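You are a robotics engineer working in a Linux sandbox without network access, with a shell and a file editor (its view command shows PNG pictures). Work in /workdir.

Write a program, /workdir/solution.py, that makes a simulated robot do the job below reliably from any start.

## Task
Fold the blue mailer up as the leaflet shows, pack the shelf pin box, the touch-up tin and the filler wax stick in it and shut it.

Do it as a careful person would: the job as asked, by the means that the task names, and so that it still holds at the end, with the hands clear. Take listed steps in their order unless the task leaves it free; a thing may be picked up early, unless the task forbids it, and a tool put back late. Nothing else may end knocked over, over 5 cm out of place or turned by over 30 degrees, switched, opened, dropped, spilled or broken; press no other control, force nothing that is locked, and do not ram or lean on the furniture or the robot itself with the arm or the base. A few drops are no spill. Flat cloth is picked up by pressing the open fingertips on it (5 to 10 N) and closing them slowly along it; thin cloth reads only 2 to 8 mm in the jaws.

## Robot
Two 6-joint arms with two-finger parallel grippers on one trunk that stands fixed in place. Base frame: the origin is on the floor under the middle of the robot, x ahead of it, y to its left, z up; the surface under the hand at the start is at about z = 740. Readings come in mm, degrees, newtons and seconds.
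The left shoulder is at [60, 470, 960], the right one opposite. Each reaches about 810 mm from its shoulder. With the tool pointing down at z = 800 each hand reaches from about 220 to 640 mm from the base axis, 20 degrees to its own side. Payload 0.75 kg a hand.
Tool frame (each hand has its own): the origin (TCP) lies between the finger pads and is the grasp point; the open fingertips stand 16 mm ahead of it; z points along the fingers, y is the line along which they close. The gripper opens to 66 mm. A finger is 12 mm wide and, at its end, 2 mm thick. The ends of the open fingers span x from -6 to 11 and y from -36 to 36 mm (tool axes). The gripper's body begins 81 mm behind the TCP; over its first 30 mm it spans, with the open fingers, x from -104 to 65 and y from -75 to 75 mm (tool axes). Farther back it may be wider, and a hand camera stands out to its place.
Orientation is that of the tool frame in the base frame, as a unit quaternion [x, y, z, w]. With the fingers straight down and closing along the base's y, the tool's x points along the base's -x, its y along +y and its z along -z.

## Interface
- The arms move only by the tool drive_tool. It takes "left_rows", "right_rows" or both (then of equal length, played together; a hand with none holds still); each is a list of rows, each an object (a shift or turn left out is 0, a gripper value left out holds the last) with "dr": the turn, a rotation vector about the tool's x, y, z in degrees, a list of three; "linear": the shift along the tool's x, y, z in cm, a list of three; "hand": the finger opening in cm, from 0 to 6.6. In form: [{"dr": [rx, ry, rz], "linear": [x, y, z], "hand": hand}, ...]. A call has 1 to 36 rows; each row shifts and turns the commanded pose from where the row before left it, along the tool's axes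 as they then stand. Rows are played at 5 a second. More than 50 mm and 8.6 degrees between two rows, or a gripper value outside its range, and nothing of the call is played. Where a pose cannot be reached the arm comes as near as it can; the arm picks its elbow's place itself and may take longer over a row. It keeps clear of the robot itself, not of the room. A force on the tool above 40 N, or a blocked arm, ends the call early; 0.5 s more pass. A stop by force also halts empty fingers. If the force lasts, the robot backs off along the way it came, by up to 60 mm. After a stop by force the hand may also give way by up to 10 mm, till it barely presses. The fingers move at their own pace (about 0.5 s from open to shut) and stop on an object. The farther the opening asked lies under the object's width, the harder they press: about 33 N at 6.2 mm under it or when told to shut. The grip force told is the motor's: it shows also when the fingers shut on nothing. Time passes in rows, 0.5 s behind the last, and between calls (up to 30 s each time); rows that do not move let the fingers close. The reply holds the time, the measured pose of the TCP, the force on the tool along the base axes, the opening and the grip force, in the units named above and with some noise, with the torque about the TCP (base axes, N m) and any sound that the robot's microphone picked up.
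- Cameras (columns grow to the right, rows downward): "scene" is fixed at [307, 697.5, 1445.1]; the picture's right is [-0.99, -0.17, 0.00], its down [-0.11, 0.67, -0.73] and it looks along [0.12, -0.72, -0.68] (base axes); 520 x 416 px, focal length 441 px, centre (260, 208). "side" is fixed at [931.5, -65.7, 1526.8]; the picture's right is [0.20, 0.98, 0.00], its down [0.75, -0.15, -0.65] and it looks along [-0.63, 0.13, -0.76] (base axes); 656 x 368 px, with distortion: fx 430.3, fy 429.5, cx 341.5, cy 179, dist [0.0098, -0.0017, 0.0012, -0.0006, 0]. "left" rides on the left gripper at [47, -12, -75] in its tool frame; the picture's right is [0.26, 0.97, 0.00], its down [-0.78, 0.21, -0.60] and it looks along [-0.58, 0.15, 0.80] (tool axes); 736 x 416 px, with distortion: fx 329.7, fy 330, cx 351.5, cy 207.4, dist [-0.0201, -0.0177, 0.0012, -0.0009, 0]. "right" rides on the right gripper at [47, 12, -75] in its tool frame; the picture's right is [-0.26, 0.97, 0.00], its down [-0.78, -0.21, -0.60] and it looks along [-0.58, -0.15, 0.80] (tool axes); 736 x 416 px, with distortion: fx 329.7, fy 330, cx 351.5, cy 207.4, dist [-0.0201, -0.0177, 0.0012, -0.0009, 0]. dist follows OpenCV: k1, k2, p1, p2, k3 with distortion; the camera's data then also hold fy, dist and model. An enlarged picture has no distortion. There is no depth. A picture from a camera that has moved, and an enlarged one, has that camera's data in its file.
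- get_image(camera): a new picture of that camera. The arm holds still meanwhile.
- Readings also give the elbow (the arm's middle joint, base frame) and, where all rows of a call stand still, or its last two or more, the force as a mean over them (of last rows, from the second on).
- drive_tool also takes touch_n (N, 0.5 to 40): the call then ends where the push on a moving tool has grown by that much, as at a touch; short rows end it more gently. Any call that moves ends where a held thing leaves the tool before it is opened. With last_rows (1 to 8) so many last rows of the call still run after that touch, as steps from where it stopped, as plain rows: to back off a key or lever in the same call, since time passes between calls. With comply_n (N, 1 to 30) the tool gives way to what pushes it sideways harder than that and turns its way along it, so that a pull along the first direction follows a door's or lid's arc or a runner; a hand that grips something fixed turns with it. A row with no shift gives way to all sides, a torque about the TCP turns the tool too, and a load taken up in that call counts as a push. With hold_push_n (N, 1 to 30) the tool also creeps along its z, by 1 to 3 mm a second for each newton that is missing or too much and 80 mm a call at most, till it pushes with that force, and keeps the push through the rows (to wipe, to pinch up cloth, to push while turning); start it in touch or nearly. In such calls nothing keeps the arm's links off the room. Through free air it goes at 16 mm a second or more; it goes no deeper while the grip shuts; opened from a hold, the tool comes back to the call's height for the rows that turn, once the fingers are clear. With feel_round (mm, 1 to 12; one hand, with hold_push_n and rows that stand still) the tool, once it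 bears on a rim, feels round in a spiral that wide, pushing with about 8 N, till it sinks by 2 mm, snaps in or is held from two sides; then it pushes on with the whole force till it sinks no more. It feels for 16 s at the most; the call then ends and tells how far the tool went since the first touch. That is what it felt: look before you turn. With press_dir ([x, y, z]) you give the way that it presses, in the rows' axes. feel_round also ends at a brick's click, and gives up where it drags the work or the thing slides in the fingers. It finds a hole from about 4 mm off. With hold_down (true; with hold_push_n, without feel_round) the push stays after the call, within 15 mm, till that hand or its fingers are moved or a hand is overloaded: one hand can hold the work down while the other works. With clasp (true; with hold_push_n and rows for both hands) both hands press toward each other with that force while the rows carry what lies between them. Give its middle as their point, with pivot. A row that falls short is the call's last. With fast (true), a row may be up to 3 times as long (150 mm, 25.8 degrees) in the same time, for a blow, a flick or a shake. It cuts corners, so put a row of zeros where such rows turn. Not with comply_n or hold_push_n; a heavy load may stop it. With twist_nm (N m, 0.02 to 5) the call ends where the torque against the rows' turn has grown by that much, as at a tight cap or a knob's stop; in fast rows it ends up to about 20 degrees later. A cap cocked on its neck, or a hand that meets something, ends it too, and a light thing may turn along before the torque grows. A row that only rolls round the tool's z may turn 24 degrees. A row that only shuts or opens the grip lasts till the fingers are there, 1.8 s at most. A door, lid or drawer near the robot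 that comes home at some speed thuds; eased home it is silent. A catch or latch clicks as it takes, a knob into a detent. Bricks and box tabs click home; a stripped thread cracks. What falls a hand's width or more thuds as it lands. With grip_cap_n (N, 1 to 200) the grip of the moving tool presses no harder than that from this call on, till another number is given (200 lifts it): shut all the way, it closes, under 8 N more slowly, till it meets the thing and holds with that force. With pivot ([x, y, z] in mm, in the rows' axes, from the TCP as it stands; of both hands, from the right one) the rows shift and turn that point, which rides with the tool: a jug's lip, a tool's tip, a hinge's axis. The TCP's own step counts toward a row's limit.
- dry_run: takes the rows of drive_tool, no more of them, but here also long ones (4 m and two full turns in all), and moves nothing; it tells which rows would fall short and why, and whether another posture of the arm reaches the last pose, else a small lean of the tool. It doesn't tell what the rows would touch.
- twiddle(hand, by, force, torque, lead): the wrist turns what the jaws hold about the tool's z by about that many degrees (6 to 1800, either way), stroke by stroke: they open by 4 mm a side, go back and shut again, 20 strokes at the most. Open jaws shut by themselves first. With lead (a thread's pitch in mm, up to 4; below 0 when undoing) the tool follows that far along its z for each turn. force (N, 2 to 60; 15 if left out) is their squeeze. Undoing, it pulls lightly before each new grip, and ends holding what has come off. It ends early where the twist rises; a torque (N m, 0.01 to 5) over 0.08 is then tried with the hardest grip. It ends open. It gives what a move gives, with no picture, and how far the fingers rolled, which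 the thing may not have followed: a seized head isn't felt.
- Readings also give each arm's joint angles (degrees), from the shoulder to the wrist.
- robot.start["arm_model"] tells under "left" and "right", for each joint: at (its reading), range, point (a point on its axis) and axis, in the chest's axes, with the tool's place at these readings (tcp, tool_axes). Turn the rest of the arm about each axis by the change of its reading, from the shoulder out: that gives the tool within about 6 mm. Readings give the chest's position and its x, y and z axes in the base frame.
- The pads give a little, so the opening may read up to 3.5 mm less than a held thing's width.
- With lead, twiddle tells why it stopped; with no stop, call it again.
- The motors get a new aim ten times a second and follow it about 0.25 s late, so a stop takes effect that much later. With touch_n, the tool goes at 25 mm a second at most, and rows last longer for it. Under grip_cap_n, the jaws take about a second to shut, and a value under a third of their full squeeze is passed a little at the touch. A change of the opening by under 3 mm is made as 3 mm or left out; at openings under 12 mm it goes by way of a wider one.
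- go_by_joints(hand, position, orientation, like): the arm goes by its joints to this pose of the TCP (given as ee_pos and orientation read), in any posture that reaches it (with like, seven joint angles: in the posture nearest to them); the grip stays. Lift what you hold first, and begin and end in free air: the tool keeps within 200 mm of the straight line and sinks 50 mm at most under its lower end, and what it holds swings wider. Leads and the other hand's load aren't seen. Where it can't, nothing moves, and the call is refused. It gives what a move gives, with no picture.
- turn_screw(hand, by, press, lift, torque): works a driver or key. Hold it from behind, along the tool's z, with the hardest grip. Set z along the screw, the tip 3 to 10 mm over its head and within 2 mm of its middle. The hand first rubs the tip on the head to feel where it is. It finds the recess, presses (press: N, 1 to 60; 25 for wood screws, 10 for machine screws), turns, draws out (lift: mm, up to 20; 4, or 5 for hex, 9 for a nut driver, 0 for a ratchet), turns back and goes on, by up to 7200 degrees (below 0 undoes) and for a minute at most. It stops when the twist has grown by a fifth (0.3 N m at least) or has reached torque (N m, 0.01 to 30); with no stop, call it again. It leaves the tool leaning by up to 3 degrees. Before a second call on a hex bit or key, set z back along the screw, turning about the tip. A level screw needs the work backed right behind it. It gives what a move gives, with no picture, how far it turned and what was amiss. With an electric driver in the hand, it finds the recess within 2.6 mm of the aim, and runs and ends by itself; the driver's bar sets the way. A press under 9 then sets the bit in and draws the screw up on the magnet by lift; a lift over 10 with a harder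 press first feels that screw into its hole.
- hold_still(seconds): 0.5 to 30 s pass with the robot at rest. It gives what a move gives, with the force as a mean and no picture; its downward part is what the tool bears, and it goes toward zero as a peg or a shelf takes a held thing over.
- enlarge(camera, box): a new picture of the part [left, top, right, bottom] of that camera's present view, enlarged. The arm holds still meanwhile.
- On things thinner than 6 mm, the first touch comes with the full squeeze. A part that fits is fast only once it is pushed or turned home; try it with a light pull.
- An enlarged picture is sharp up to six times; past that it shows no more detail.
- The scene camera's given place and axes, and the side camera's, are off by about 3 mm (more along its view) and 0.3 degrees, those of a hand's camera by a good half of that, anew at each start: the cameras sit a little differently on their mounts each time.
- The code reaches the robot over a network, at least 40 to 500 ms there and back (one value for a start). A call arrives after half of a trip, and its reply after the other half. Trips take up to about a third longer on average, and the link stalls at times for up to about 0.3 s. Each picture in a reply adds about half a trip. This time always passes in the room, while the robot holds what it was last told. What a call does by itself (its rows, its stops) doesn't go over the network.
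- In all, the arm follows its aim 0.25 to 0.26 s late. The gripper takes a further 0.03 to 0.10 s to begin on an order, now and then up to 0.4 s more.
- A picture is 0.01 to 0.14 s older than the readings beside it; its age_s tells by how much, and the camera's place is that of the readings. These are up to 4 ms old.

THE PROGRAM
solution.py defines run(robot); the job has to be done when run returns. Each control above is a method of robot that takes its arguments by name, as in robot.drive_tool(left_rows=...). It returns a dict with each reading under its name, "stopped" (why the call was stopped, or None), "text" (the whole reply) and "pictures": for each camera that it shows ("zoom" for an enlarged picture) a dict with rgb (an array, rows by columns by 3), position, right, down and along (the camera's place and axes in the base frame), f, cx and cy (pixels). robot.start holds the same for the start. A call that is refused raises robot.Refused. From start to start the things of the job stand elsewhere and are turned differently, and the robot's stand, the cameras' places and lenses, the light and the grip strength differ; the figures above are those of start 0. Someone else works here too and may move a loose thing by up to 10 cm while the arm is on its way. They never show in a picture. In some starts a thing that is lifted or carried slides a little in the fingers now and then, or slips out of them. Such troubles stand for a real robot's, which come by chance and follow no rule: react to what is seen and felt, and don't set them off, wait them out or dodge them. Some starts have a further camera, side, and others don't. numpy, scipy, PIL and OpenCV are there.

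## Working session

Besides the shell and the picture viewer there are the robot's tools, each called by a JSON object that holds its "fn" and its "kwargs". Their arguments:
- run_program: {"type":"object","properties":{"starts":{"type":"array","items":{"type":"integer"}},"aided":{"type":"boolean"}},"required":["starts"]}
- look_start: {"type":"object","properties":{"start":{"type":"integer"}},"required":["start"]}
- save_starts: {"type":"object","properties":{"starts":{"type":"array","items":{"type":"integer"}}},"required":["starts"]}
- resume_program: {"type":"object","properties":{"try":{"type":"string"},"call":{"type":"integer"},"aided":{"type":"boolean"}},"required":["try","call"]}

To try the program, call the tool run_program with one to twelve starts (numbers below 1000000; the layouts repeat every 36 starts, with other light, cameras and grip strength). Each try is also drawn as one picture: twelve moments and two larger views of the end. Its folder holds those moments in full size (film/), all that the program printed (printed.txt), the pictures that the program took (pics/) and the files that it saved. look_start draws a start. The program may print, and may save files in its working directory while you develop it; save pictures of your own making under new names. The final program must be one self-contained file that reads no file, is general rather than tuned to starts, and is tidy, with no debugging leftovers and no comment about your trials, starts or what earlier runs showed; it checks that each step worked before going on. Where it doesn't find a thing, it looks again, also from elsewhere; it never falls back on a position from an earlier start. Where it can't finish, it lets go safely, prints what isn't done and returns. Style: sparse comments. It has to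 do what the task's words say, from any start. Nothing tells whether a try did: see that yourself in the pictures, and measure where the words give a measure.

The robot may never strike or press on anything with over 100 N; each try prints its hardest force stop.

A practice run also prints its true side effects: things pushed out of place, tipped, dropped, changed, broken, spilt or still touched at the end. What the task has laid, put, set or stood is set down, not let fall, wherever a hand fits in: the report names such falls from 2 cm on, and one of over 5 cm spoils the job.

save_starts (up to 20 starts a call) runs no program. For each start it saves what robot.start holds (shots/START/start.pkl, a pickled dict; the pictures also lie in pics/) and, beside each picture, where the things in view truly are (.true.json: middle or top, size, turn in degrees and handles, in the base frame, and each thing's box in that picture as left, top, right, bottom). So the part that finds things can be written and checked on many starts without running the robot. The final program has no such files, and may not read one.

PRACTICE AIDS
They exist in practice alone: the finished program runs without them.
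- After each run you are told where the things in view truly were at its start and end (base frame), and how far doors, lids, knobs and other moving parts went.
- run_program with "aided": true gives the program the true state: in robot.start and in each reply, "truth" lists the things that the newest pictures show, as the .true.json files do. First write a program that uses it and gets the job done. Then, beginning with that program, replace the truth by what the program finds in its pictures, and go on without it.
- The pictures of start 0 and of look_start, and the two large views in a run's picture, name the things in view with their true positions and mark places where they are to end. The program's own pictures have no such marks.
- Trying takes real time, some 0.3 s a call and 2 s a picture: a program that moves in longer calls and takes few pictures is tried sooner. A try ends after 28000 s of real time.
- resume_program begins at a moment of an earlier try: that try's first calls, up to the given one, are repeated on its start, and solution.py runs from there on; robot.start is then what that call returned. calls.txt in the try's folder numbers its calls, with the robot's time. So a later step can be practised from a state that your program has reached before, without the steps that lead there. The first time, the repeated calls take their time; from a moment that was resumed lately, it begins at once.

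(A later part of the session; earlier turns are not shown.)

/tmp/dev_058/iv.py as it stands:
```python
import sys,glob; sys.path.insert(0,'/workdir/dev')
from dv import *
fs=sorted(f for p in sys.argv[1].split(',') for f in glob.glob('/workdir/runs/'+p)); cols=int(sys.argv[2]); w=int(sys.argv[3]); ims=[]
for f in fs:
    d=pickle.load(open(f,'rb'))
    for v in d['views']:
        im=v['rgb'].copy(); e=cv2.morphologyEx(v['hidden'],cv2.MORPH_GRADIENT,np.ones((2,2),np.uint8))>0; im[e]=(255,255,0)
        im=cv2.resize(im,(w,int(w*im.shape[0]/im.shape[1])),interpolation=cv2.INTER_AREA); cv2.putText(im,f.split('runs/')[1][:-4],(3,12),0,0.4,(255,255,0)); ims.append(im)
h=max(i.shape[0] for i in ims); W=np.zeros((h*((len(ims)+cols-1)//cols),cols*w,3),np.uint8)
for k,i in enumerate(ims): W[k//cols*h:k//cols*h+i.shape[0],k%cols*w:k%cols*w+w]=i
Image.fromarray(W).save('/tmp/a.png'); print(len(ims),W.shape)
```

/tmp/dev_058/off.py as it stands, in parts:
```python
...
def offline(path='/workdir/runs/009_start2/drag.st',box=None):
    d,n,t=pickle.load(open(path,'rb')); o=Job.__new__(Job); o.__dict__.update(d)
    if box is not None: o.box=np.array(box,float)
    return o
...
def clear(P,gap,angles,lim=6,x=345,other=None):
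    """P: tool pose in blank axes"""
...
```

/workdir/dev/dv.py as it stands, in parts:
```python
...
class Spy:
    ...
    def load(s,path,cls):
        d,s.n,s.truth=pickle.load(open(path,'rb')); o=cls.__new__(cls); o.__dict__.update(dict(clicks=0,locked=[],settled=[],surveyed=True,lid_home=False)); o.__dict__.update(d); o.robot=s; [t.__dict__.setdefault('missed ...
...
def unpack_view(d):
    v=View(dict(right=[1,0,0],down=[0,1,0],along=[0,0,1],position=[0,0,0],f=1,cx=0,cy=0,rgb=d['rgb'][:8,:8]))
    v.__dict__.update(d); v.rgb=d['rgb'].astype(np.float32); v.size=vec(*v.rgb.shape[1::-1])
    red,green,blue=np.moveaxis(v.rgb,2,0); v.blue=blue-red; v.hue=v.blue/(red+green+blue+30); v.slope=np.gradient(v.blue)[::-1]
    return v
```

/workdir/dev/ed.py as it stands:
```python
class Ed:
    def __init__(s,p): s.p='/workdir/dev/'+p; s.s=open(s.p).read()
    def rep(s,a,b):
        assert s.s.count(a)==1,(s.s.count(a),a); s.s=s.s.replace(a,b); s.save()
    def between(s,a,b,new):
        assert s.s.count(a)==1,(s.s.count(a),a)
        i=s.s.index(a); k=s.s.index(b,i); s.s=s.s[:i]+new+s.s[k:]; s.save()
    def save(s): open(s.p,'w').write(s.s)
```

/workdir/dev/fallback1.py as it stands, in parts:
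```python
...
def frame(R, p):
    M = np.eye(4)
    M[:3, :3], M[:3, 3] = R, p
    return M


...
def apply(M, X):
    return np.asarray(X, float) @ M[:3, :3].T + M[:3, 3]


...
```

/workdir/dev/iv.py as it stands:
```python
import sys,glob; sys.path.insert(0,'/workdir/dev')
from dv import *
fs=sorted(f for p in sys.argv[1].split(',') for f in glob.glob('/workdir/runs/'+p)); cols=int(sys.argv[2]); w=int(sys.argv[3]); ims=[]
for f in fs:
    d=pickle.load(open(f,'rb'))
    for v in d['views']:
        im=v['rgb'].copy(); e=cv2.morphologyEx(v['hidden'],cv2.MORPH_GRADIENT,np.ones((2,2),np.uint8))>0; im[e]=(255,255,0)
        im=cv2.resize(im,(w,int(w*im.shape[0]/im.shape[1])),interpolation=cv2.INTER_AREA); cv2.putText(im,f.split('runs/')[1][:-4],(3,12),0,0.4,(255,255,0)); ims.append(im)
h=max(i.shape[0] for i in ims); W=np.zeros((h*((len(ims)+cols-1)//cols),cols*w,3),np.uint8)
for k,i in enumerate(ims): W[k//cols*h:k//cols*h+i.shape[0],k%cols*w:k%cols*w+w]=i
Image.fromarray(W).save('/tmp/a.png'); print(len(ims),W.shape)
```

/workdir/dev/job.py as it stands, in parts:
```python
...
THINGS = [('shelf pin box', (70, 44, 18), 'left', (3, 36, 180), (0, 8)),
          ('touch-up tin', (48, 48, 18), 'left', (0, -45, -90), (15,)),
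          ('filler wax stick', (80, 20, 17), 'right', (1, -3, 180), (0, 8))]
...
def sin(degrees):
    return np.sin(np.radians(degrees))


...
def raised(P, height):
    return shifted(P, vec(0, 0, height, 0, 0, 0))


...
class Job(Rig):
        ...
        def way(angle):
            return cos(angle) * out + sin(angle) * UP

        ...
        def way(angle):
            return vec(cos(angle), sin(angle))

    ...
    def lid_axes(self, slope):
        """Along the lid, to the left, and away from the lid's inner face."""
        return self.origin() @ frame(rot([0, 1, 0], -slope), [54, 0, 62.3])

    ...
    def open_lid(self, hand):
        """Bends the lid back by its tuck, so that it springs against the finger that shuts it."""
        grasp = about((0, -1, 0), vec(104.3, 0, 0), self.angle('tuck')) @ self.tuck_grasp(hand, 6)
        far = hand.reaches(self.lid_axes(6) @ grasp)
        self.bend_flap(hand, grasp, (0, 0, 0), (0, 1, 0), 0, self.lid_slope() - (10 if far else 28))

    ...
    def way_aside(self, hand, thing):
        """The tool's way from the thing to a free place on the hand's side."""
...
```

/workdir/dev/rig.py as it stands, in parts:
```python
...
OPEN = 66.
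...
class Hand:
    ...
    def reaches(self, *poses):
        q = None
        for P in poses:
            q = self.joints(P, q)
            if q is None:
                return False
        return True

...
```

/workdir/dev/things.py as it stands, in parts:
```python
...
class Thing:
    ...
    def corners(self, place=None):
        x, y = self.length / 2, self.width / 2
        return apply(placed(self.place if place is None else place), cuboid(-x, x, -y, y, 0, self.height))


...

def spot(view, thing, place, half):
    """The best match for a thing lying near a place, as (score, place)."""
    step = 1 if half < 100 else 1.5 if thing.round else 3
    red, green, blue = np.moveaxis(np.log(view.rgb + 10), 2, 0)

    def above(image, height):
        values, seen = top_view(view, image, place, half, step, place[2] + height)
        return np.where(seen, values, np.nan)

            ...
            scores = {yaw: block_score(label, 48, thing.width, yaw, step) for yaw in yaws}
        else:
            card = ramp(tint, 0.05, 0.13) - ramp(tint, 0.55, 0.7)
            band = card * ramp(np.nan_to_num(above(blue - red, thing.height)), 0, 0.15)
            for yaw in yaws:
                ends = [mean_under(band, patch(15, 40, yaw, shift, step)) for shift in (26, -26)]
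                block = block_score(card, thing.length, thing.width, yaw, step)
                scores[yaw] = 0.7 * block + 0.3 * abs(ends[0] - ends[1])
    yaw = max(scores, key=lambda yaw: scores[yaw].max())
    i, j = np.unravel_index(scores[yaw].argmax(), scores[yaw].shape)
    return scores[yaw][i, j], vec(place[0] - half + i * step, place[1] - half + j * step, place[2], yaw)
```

```bash
cd /workdir && sed -E 's/ (rt|ri|lt|li|front|back|rfe|lfe|lbe|rbe)=[-0-9]+//g' runs/081_start54/log.txt | cut -c1-150; cd dev; python3 - <<'E'
from ed import Ed
j=Ed('job.py')
j.rep("hand.reaches(self.lid_axes(6) @ grasp)","hand.reaches(self.lid_axes(11) @ grasp)")
j.rep("(10 if far else 28)","(15 if far else 28)")
E
cd ..; cat > solution.py <<'E'
import sys; sys.path.insert(0,'/workdir/dev')
from dv import *
from job import *
def run(robot):
    spy=Spy(robot); j=spy.load('/workdir/runs/077_start57/s635.st',Job)
    j.run()
E
```

```text
610 LOOK v1 [347.4   6.5  -1.6] 0.83 lid=49 tuck=53 lw=92 rw=93 err [1.4 0.5 0.4] !rt:94 !ri:86
610 == shutting the lid
616 flap 1.8 [-4.3  5.6  4.8] T 346,6,-2 lid=50 tuck=53 lw=93 rw=94
617 bent 1.8 [-8.6  3.3  4.9] T 346,6,-2 lid=-76 tuck=50 lw=93 rw=94
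627 LOOK v2 [347.4   9.6  -1.9] 0.78 lid=-25 tuck=52 lw=92 rw=94 err [1.4 0.6 0.1] !ri:86
633 lid 100.0 0 65.1 [ 8.3 -7.2 -0.3] [-23.6  21.6 158.2] T 346,10,-2 lid=7 tuck=58 lw=92 rw=94
634 lid 136 0 65.1 [ 3.3 -1.5  3.2] [-76.4  21.9 141. ] T 346,10,-2 lid=44 tuck=58 lw=92 rw=94
635 lid 137 0 44.4 [ 6.4 -6.1 -0.7] [-52.9  20.9 133.4] T 346,10,-2 lid=43 tuck=58 lw=92 rw=94
636 lid 143 0 43.0 [-1.1  0.8  5. ] [-37.4  19.8  92.3] T 346,10,-2 lid=55 tuck=116 lw=92 rw=94
637 lid 148 1.7 46.2 [-1.6  0.1  5.1] [-38.5  19.   81.5] T 346,10,-2 lid=60 tuck=119 lw=92 rw=94
638 lid 153 1.7 51.4 [-2.1  0.7  4.6] [-41.   19.2  75.8] T 346,10,-2 lid=61 tuck=117 lw=92 rw=94
639 lid 158 2.9 52.8 [-6.7  7.   6. ] [-42.8  18.7  74.2] T 346,10,-2 lid=64 tuck=115 lw=92 rw=94
640 lid 163 5.1 56.3 [-5.2  6.5  5.3] [-47.5  19.1  71.4] T 346,10,-2 lid=69 tuck=108 lw=92 rw=94
641 lid 166 3.6 66.1 [ 5.7 -5.4 -1.5] [-81.3  21.3  78.5] T 346,10,-2 lid=74 tuck=102 lw=92 rw=94
643 lid 173 2.1 66.1 [-4.2  5.2  2.7] [-86.6  20.5  73.4] T 345,10,-2 lid=81 tuck=98 lw=92 rw=94
645 shut [-22.5  22.3  60.4] [ 0.5  0.3 11.7] T 344,11,-2 lw=92 rw=94
652 LOOK v3 [345.9  12.   -1.8] 0.76 lid=88 tuck=87 lw=70 rw=75 err [1.9 1.  0.2] !lw:92 !rw:94 !ri:86
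```

{"fn": "resume_program", "kwargs": {"try": "077_start57", "call": 635, "aided": true}}

```text
start 57: the program ran to its end; ended at 1929 s after 103 calls; force stops 0; side effects: none; picture: runs/082_start57/film.png
truly, at the start (base frame, mm): blue mailer middle [329.0, 127.0, 741.0], turned -74.0 degrees; shelf pin box middle [405.0, 415.0, 749.0], turned -48.0 degrees; blue mailer inside top [333.0, 128.0, 743.0], turned -74.0 degrees; touch-up tin middle [520.0, 374.0, 749.0], turned -111.0 degrees; filler wax stick middle [638.0, -158.0, 748.0], turned -25.0 degrees; blue mailer right front ear middle [281.0, -6.0, 741.0], turned to -0.0 degrees (shut 90.0, open 0.0); blue mailer right outer wall middle [364.0, 8.0, 741.0], turned to -0.0 degrees (shut 90.0, open 0.0); blue mailer right wall top middle [374.0, -24.0, 741.0], turned to 0.0 degrees (shut 90.0, open 0.0); blue mailer front wall middle [248.0, 103.0, 741.0], turned to 0.0 degrees (shut 90.0, open 0.0); blue mailer right inner wall middle [383.0, -56.0, 741.0], turned to 0.0 degrees (shut 90.0, open 0.0); blue mailer right back ear middle [441.0, 41.0, 741.0], turned to 0.0 degrees (shut 90.0, open 0.0); blue mailer back wall middle [410.0, 151.0, 741.0], turned to -0.0 degrees (shut 90.0, open 0.0); blue mailer left front ear middle [217.0, 212.0, 741.0], turned to -0.0 degrees (shut 90.0, open 0.0); blue mailer right lid wing middle [519.0, 74.0, 741.0], turned to 0.0 degrees (shut 90.0, open 0.0); blue mailer left outer wall middle [294.0, 246.0, 741.0], turned to -0.0 degrees (shut 90.0, open 0.0); blue mailer left lid wing middle [460.0, 275.0, 741.0], turned to 0.0 degrees (shut 90.0, open 0.0)
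truly, at the end (base frame, mm): blue mailer middle [357.0, 3.0, 741.0], turned -90.0 degrees; shelf pin box middle [358.0, 39.0, 752.0], turned 180.0 degrees; blue mailer inside top [361.0, 3.0, 743.0], turned -90.0 degrees; touch-up tin middle [354.0, -47.0, 752.0], turned 171.0 degrees; filler wax stick middle [359.0, -1.0, 753.0], turned -1.0 degrees; blue mailer right wall top middle [357.0, -87.0, 802.0], turned to 92.9 degrees (shut 90.0, open 0.0); blue mailer left wall top middle [357.0, 93.0, 803.0], turned to 89.7 degrees (shut 90.0, open 0.0); blue mailer left front ear middle [327.0, 93.0, 771.0], turned to 89.5 degrees (shut 90.0, open 0.0); blue mailer right outer wall middle [357.0, -91.0, 772.0], turned to 89.6 degrees (shut 90.0, open 0.0); blue mailer left outer wall middle [357.0, 97.0, 772.0], turned to 89.5 degrees (shut 90.0, open 0.0); blue mailer right lid wing middle [358.0, -78.0, 778.0], turned to 91.6 degrees (shut 90.0, open 0.0); blue mailer left lid wing middle [358.0, 83.0, 778.0], turned to 94.5 degrees (shut 90.0, open 0.0); blue mailer right inner wall middle [357.0, -83.0, 772.0], turned to 86.4 degrees (shut 90.0, open 0.0); blue mailer left inner wall middle [357.0, 89.0, 773.0], turned to 89.6 degrees (shut 90.0, open 0.0); blue mailer right back ear middle [387.0, -87.0, 770.0], turned to 89.5 degrees (shut 90.0, open 0.0)
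truly, parts that move: blue mailer right front ear turns from 90 (shut) to 0 (open) degrees: -0 at the start, -60 to 172 on the way, 89.8 at the end; blue mailer right outer wall turns from 90 (shut) to 0 (open) degrees: -0 at the start, -0 to 90.4 on the way, 89.6 at the end; blue mailer right wall top turns from 90 (shut) to 0 (open) degrees: 0 at the start, -0.8 to 99 on the way, 92.9 at the end; blue mailer front wall turns from 90 (shut) to 0 (open) degrees: 0 at the start, 0 to 155.5 on the way, 89.3 at the end; blue mailer right inner wall turns from 90 (shut) to 0 (open) degrees: 0 at the start, 0 to 109.4 on the way, 86.4 at the end; blue mailer right back ear turns from 90 (shut) to 0 (open) degrees: 0 at the start, -36.3 to 148.5 on the way, 89.5 at the end; blue mailer back wall turns from 90 (shut) to 0 (open) degrees: -0 at the start, -0 to 159.1 on the way, 91.1 at the end; blue mailer left front ear turns from 90 (shut) to 0 (open) degrees: -0 at the start, -60 to 166.8 on the way, 89.5 at the end
```

```bash
cd /workdir; sed -E 's/ (rt|ri|lt|li|front|back|rfe|lfe|lbe|rbe)=[-0-9]+//g' runs/082_start57/log.txt | cut -c1-150; ls runs/082_start57/*.pkl | xargs -n1 basename | tr '\n' ' '
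```

```text
635 == packing the filler wax stick
645 LOOK v1 [359.1   1.3  -0.1] 0.78  err [ 1.1  0.3 -0.1] !ri:86
647 see i2 fille right 0.75 [ 639. -158.  156.] err [1. 0.] 1
650 see i3 fille right 0.51 [ 648. -162.  156.] err [10. -4.] 1
652 down [ 0.2 -1.4  0.4] [-10.2  -6.6   3. ]
653 grip 19.6
654 NOTE drive_tool stopped in row 8 (right hand): the held thing left the tool; the commanded pose is now the measured one {}
657 STUCK stopped in row 8 (right hand): the held thing left the tool; the commanded pose is now the measured one
664 LOOK v4 [359.1   1.2  -0.1] 0.78  err [ 1.1  0.2 -0.1] !ri:86
665 OFF right [-4.7 -3.1 -5.9]
666 see i5 fille right 0.55 [ 666. -215.  165.] err [6. 0.] 1
669 see i6 fille right 0.67 [ 668. -217.  165.] err [ 8. -2.] 1
671 down [ 2.7 -1.7  0.4] [-15.   -8.8   2.9]
672 grip 16.6
674 see i7 fille right 0.8 [ 433. -424.  165.] err [13.7 -5.2] 0
674 slide [ 3.8 -1.   0. ]
676 set [-0.8  1.1 -1.6] [-2.9  0.8  3.3] 16.6
683 LOOK v8 [359.3   1.3  -0.1] 0.77  err [ 1.3  0.3 -0.1] !ri:86
685 see i9 fille right 0.86 [ 417. -416.  165.] err [3. 0.] 0
688 see i10 fille right 0.83 [ 413. -415.  165.] err [-1.  1.] 0
690 down [-1.4 -1.  -0.4] [ 0.1 -0.8  3.6]
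691 grip 16.6
693 see i11 fille right 0.9 [358.  -0.   0.] err [-1.9  1.8] 0
693 slide [-0.  0.  0.]
695 set [-2.9  0.3 -1.4] [-2.1 -3.9  7.5] 16.6
702 LOOK v12 [359.2   3.1  -0.2] 0.77  err [ 1.2  0.1 -0.2] !ri:86
704 see i13 fille right 0.79 [363.   2.   3.] err [4.2 3.1] 4
704 == checking that the things lie clear of the flaps
707 see i14 shelf left 0.46 [350.  33. 108.] err [-7.7 -5.9] -72
709 see i15 touch left 0.88 [355. -47.   0.] err [-0.   0.1] 0
712 see i16 fille right 0.78 [363.   2.   0.] err [4.2 3.1] 1
712 == shutting the lid
719 lid 100.0 0 65.1 [ 6.8 -4.3  2. ] [-23.5  19.9 163.9] T 358,3,0 lid=5 tuck=58 lw=94
720 lid 136 0 65.1 [ 2.  -0.7  4.6] [-77.   20.3 141.6] T 358,3,0 lid=43 tuck=58 lw=94
721 lid 137 0 44.4 [ 7.2 -5.8 -1.8] [-53.9  19.5 135.7] T 358,3,0 lid=42 tuck=58 lw=94
722 lid 143 0 42.3 [-1.8  0.5  5.4] [-37.7  17.5  92.5] T 358,3,0 lid=54 tuck=112 lw=94
723 lid 148 2.0 45.8 [-1.2 -1.   4.8] [-39.3  17.1  83.9] T 358,3,0 lid=59 tuck=114 lw=94
724 lid 153 3.7 49.5 [-2.3  0.   6.9] [-42.   16.4  77.4] T 358,3,0 lid=62 tuck=112 lw=94
725 lid 158 6.1 53.1 [-6.6  4.4  5.6] [-44.   16.8  72.2] T 358,3,0 lid=66 tuck=111 lw=94
726 lid 163 7.1 55.2 [-4.5  1.6  3.8] [-47.7  17.1  70.7] T 358,3,0 lid=70 tuck=106 lw=94
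727 lid 166 5.0 66.0 [ 5.7 -4.5 -1.8] [-81.9  17.6  80.2] T 358,3,0 lid=71 tuck=103 lw=94
729 lid 173 2.8 65.8 [-4.   4.   3.5] [-86.   18.7  74.5] T 357,3,0 lid=79 tuck=99 lw=94
731 shut [-21.5  22.5  58.8] [ 0.5  1.5 10.3] T 357,3,0 lw=94
738 LOOK v17 [359.    3.5  -0.2] 0.70 lid=88 tuck=87 lw=76 rw=70 err [ 2.   0.5 -0.2] !lw:94 !rw:92 !ri:86
i002.pkl i003.pkl i005.pkl i006.pkl i007.pkl i009.pkl i010.pkl i011.pkl i013.pkl i014.pkl i015.pkl i016.pkl v001.pkl v004.pkl v008.pkl v012.pkl v017.pkl 
```

```bash
cd /workdir && python3 dev/iv.py '082*/i003.pkl,082*/i014.pkl,082*/i006.pkl,082*/i016.pkl' 2 736; grep -h " grip " runs/07[47]*/log.txt | awk '{print $3}' | sort -n | tr '\n' ' '; echo; for r in runs/07[0247]*; do sed -n '/== packing the shelf/,$p' $r/log.txt | grep " see " | grep "shelf" | awk '{ if ($7 ~ /^\[3[3-7]/) print $6, $11,$12,$13,$14}' | tr '\n' '|'; echo; done
```

```text
4 (832, 1472, 3)
0.0 0.0 19.2 19.5 19.5 19.5 19.5 19.5 19.6 19.6 19.6 19.6 43.2 43.2 43.2 43.2 43.2 43.4 43.4 43.4 43.4 43.4 43.4 43.5 46.8 46.8 46.8 46.9 46.9 47.2 47.2 47.2 
0.63 [-1.2 -0.4] 0 |0.55 [-2.9 0.3] 0 |

0.91 [-4. 1.] 0 |0.95 [-5. 3.] 0 |0.92 [-4. 2.] 0 |0.93 [-4. 3.] 0 |0.68 [-4.3 3.3] -3 |0.51 [-0.4 0. ] 0|
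0.69 [-1.6 2. ] -4|0.53 [-1.9 0. ] 0|
0.72 [ 3. -1.4] -1|0.54 [ 2.7 -2.7] -1|

0.87 [ 6. -2.] 2|0.95 [ 6. -1.] -1|0.75 [ 4.6 -1.2] -1|0.53 [ 3.4 -1.1] -1|
0.74 [-4.4 2.6] 0 |0.58 [-4.1 2.3] 0 |
0.87 [-3. -5.] 0 |0.95 [-4. -4.] 0 |0.73 [-3.6 -1.9] -1 |0.79 [-4.2 -4.1] -1 |
0.74 [ 4.4 -1.7] 0|0.51 [ 4. -0.7] 1|
0.75 [-3.5 0.1] -1 |0.51 [-4.5 -2.4] -2 |
0.89 [-2. -2.] 1 |0.95 [-2. -1.] 1 |0.75 [-0.6 -0.4] -2 |0.53 [-0.8 -2.2] 1 |
0.84 [-1. -3.] 2 |0.93 [ 0. -1.] -1|0.7 [ 1.2 -2.1] 0|0.5 [ 0.3 -1.9] 0|
0.77 [-1.2 -3.6] 0 |0.48 [-11.7 -2.2] 0 |
0.73 [ 2.5 -1.2] -2|0.52 [ 2.6 -1.7] 1|
0.94 [0. 1.] 0 |0.96 [1. 2.] 0 |0.7 [1. 1.6] 0 |0.54 [-0.2 1.4] -1 |0.45 [0.4 2.6] 0 |
0.75 [2.2 0.7] 1 |0.53 [0.1 0.9] 1 |
```

View /tmp/a.png

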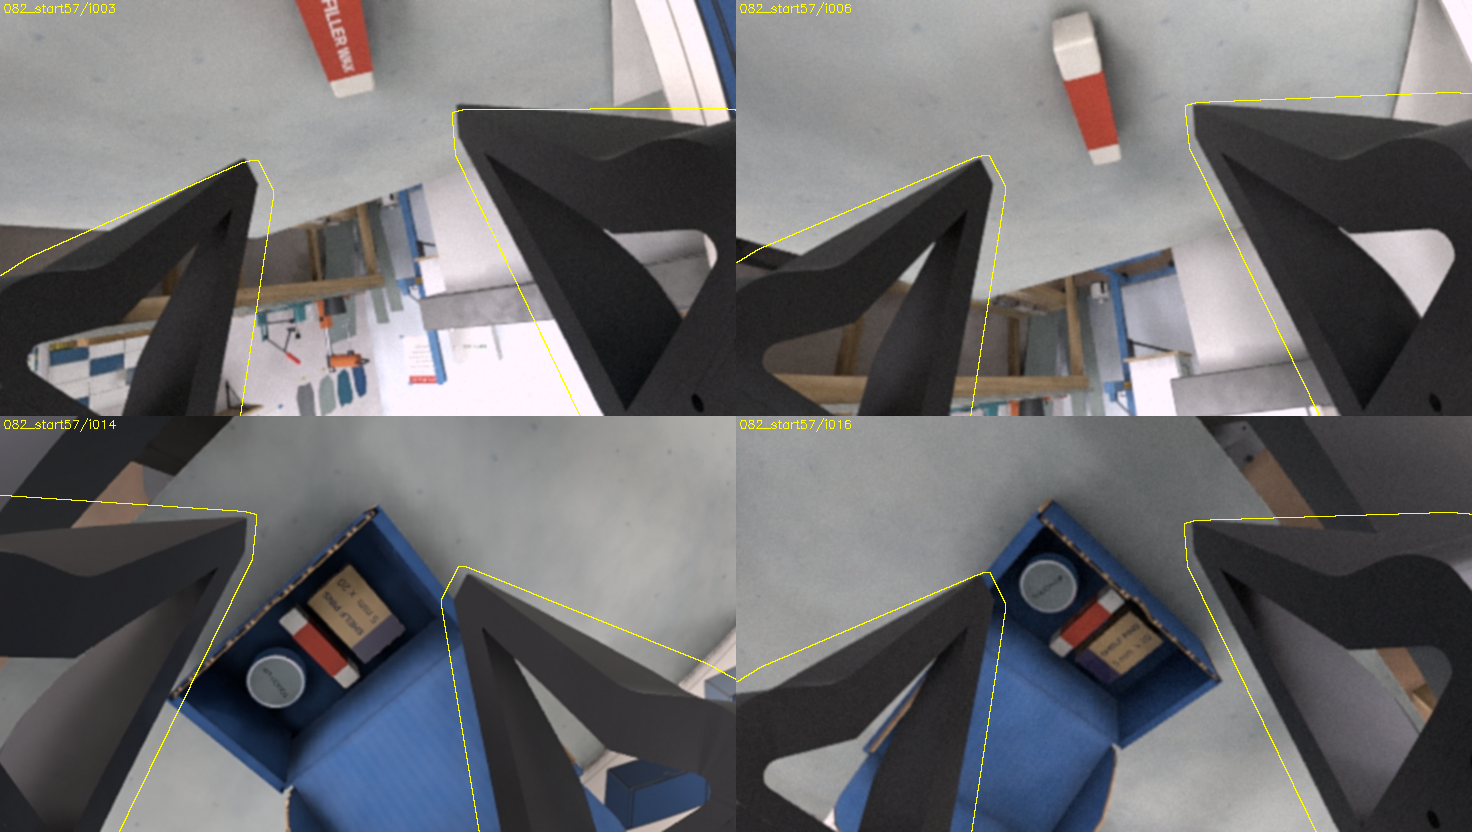

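```bash
cd /workdir && cat > /tmp/t.py <<'E'
import sys; sys.path.insert(0,'/workdir/dev')
from off import *
j=offline('/workdir/runs/077_start57/s635.st'); j.box=vec(359,1,740,0)
t=j.things[2]; h=j.right
for pl in ((639,-158,740,156),(638,-150,740,165),(595,-181,740,144),(660,-215,740,165)):
    t.place=vec(*pl); way=j.way_aside(h,t)
    if not way: print(pl,'none'); continue
    P=way[0]; print(pl,'tilt',np.degrees(np.arccos(-P[2,2])).round(),P[:3,2])
    for up,x,z in ((0,15,75),(20,15,60),(40,20,40),(40,35,40),(75,15,0),(75,40,0),(75,40,20),(60,45,0)):
        H=raised(P,up)@frame(np.eye(3),[x,0,-z]); c=apply(inv(H),t.corners()); ang=np.degrees(np.arctan2(47-c[:,0],c[:,2]+75))
        print('  ',up,x,z,h.reaches(H),j.clear(H,OPEN,t),ang.min().round(),ang.max().round())
E
python3 /tmp/t.py; cat > /tmp/t2.py <<'E'
import sys,glob; sys.path.insert(0,'/workdir/dev')
from dv import *
import things, inspect
src=inspect.getsource(things.spot).replace("    yaw = max(scores, key","    return scores\n    yaw = max(scores, key"); exec(src.replace('def spot','def spot2'))
T=Thing(*THINGS[0])
for f in sorted(glob.glob('/workdir/runs/0[78]*/i*.pkl')):
    d=pickle.load(open(f,'rb'))
    if d['thing']!=T.name or not d['truth'] or d['truth']['centre'][2]!=752: continue
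    v=unpack_view(d['views'][0]); c=d['truth']['centre']; sc=spot2(v,T,vec(c[0],c[1],743,0),70)
    out=[]
    for w in (0,0.2):
        y=max(sc,key=lambda y:sc[y].max()-w*abs(sin(y))); i,k=np.unravel_index(sc[y].argmax(),sc[y].shape); out.append((round(float(sc[y].max()),2),int(i-70),int(k-70),y))
    print(f[14:],out)
E
python3 /tmp/t2.py | awk '{print}' | tail -40
```

```text
(639, -158, 740, 156) tilt 40.0 [ 0.6 -0.3 -0.8]
   0 15 75 True False 8.0 27.0
   20 15 60 True False 3.0 24.0
   40 20 40 True True 0.0 22.0
   40 35 40 True False 6.0 26.0
   75 15 0 True True -12.0 15.0
   75 40 0 True True -1.0 23.0
   75 40 20 True False -1.0 21.0
   60 45 0 True False 6.0 29.0
(638, -150, 740, 165) tilt 32.0 [ 0.5 -0.1 -0.8]
   0 15 75 True False 7.0 28.0
   20 15 60 True True 3.0 25.0
   40 20 40 True True 1.0 24.0
   40 35 40 True False 7.0 28.0
   75 15 0 True True -8.0 19.0
   75 40 0 True True 2.0 26.0
   75 40 20 True True 2.0 24.0
   60 45 0 True True 8.0 32.0
(595, -181, 740, 144) tilt 16.0 [ 0.2 -0.2 -1. ]
   0 15 75 True True 6.0 31.0
   20 15 60 True True 4.0 29.0
   40 20 40 True True 4.0 29.0
   40 35 40 True True 9.0 32.0
   75 15 0 True True -1.0 26.0
   75 40 0 True True 8.0 32.0
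   75 40 20 True True 7.0 29.0
   60 45 0 True True 12.0 37.0
(660, -215, 740, 165) tilt 24.0 [ 0.4 -0.1 -0.9]
   0 15 75 True True 7.0 30.0
   20 15 60 True True 4.0 27.0
   40 20 40 True True 2.0 26.0
   40 35 40 True True 8.0 30.0
   75 15 0 True True -5.0 22.0
   75 40 0 True True 5.0 29.0
   75 40 20 True True 4.0 26.0
   60 45 0 True True 10.0 34.0Traceback (most recent call last):
  File "/tmp/t2.py", line 5, in <module>
    T=Thing(*THINGS[0])
      ^^^^^
NameError: name 'Thing' is not defined. Did you mean: 'things'?
```

```bash
cd /workdir && sed -i 's/^import things, inspect/import things, inspect\nfrom job import */' /tmp/t2.py && python3 /tmp/t2.py | tail -42
```

```text
070_start43/i047.pkl [(0.56, -3, 1, 3), (0.56, -3, 1, 3)]
070_start45/i038.pkl [(0.51, 0, 0, 0), (0.51, 0, 0, 0)]
070_start46/i038.pkl [(0.53, -2, 0, 0), (0.53, -2, 0, 0)]
072_start44/i041.pkl [(0.56, 3, -3, 0), (0.56, 3, -3, 0)]
072_start52/i047.pkl [(0.54, 4, -1, 0), (0.54, 4, -1, 0)]
072_start55/i047.pkl [(0.59, -4, 3, 0), (0.59, -4, 3, 0)]
072_start65/i044.pkl [(0.82, -5, -4, 0), (0.82, -5, -4, 0)]
074_start47/i036.pkl [(0.52, 3, -1, 3), (0.51, 3, -1, 0)]
074_start48/i043.pkl [(0.51, -4, -3, 177), (0.51, -5, -2, 0)]
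074_start49/i038.pkl [(0.54, -1, -2, 0), (0.54, -1, -2, 0)]
074_start50/i035.pkl [(0.51, 0, -2, 0), (0.51, 0, -2, 0)]
074_start51/i038.pkl [(0.48, -12, -2, 0), (0.48, -12, -2, 0)]
074_start53/i038.pkl [(0.54, 3, -2, 0), (0.54, 3, -2, 0)]
075_start50/i001.pkl [(0.47, -2, -2, 90), (0.42, 0, -2, 0)]
075_start50/i005.pkl [(0.48, -3, -2, 93), (0.43, 0, -2, 0)]
077_start54/i046.pkl [(0.55, 0, 2, 0), (0.55, 0, 2, 0)]
077_start54/i057.pkl [(0.45, 1, 3, 0), (0.45, 1, 3, 0)]
077_start57/i044.pkl [(0.53, 0, 1, 0), (0.53, 0, 1, 0)]
082_start57/i014.pkl [(0.46, -8, -6, 108), (0.43, 1, 1, 0)]
```

```bash
cd /workdir; ls; ls dev; wc -l dev/core.py dev/rig.py dev/things.py dev/job.py
```

```text
dev
pics
runs
shots
solution.py
start0
__pycache__
b.sh
build.py
built_076.py
cal1.py
cal2.py
cal3.py
cal4.py
core.py
dv.py
ed.py
exp_w2.py
fake.py
fallback1.py
fitcam.py
fr.py
geo.py
iv.py
job.py
job_050.bak
job_055.bak
lay.py
lib.py
mixed.sh
near.pkl
noside.sh
off.py
ov.py
plan.py
r.sh
res.sh
rig.py
s.sh
sheet.py
t590.py
things.py
u.py
unused.py
whole.sh
  313 dev/core.py
  443 dev/rig.py
   75 dev/things.py
 1125 dev/job.py
 1956 total
```

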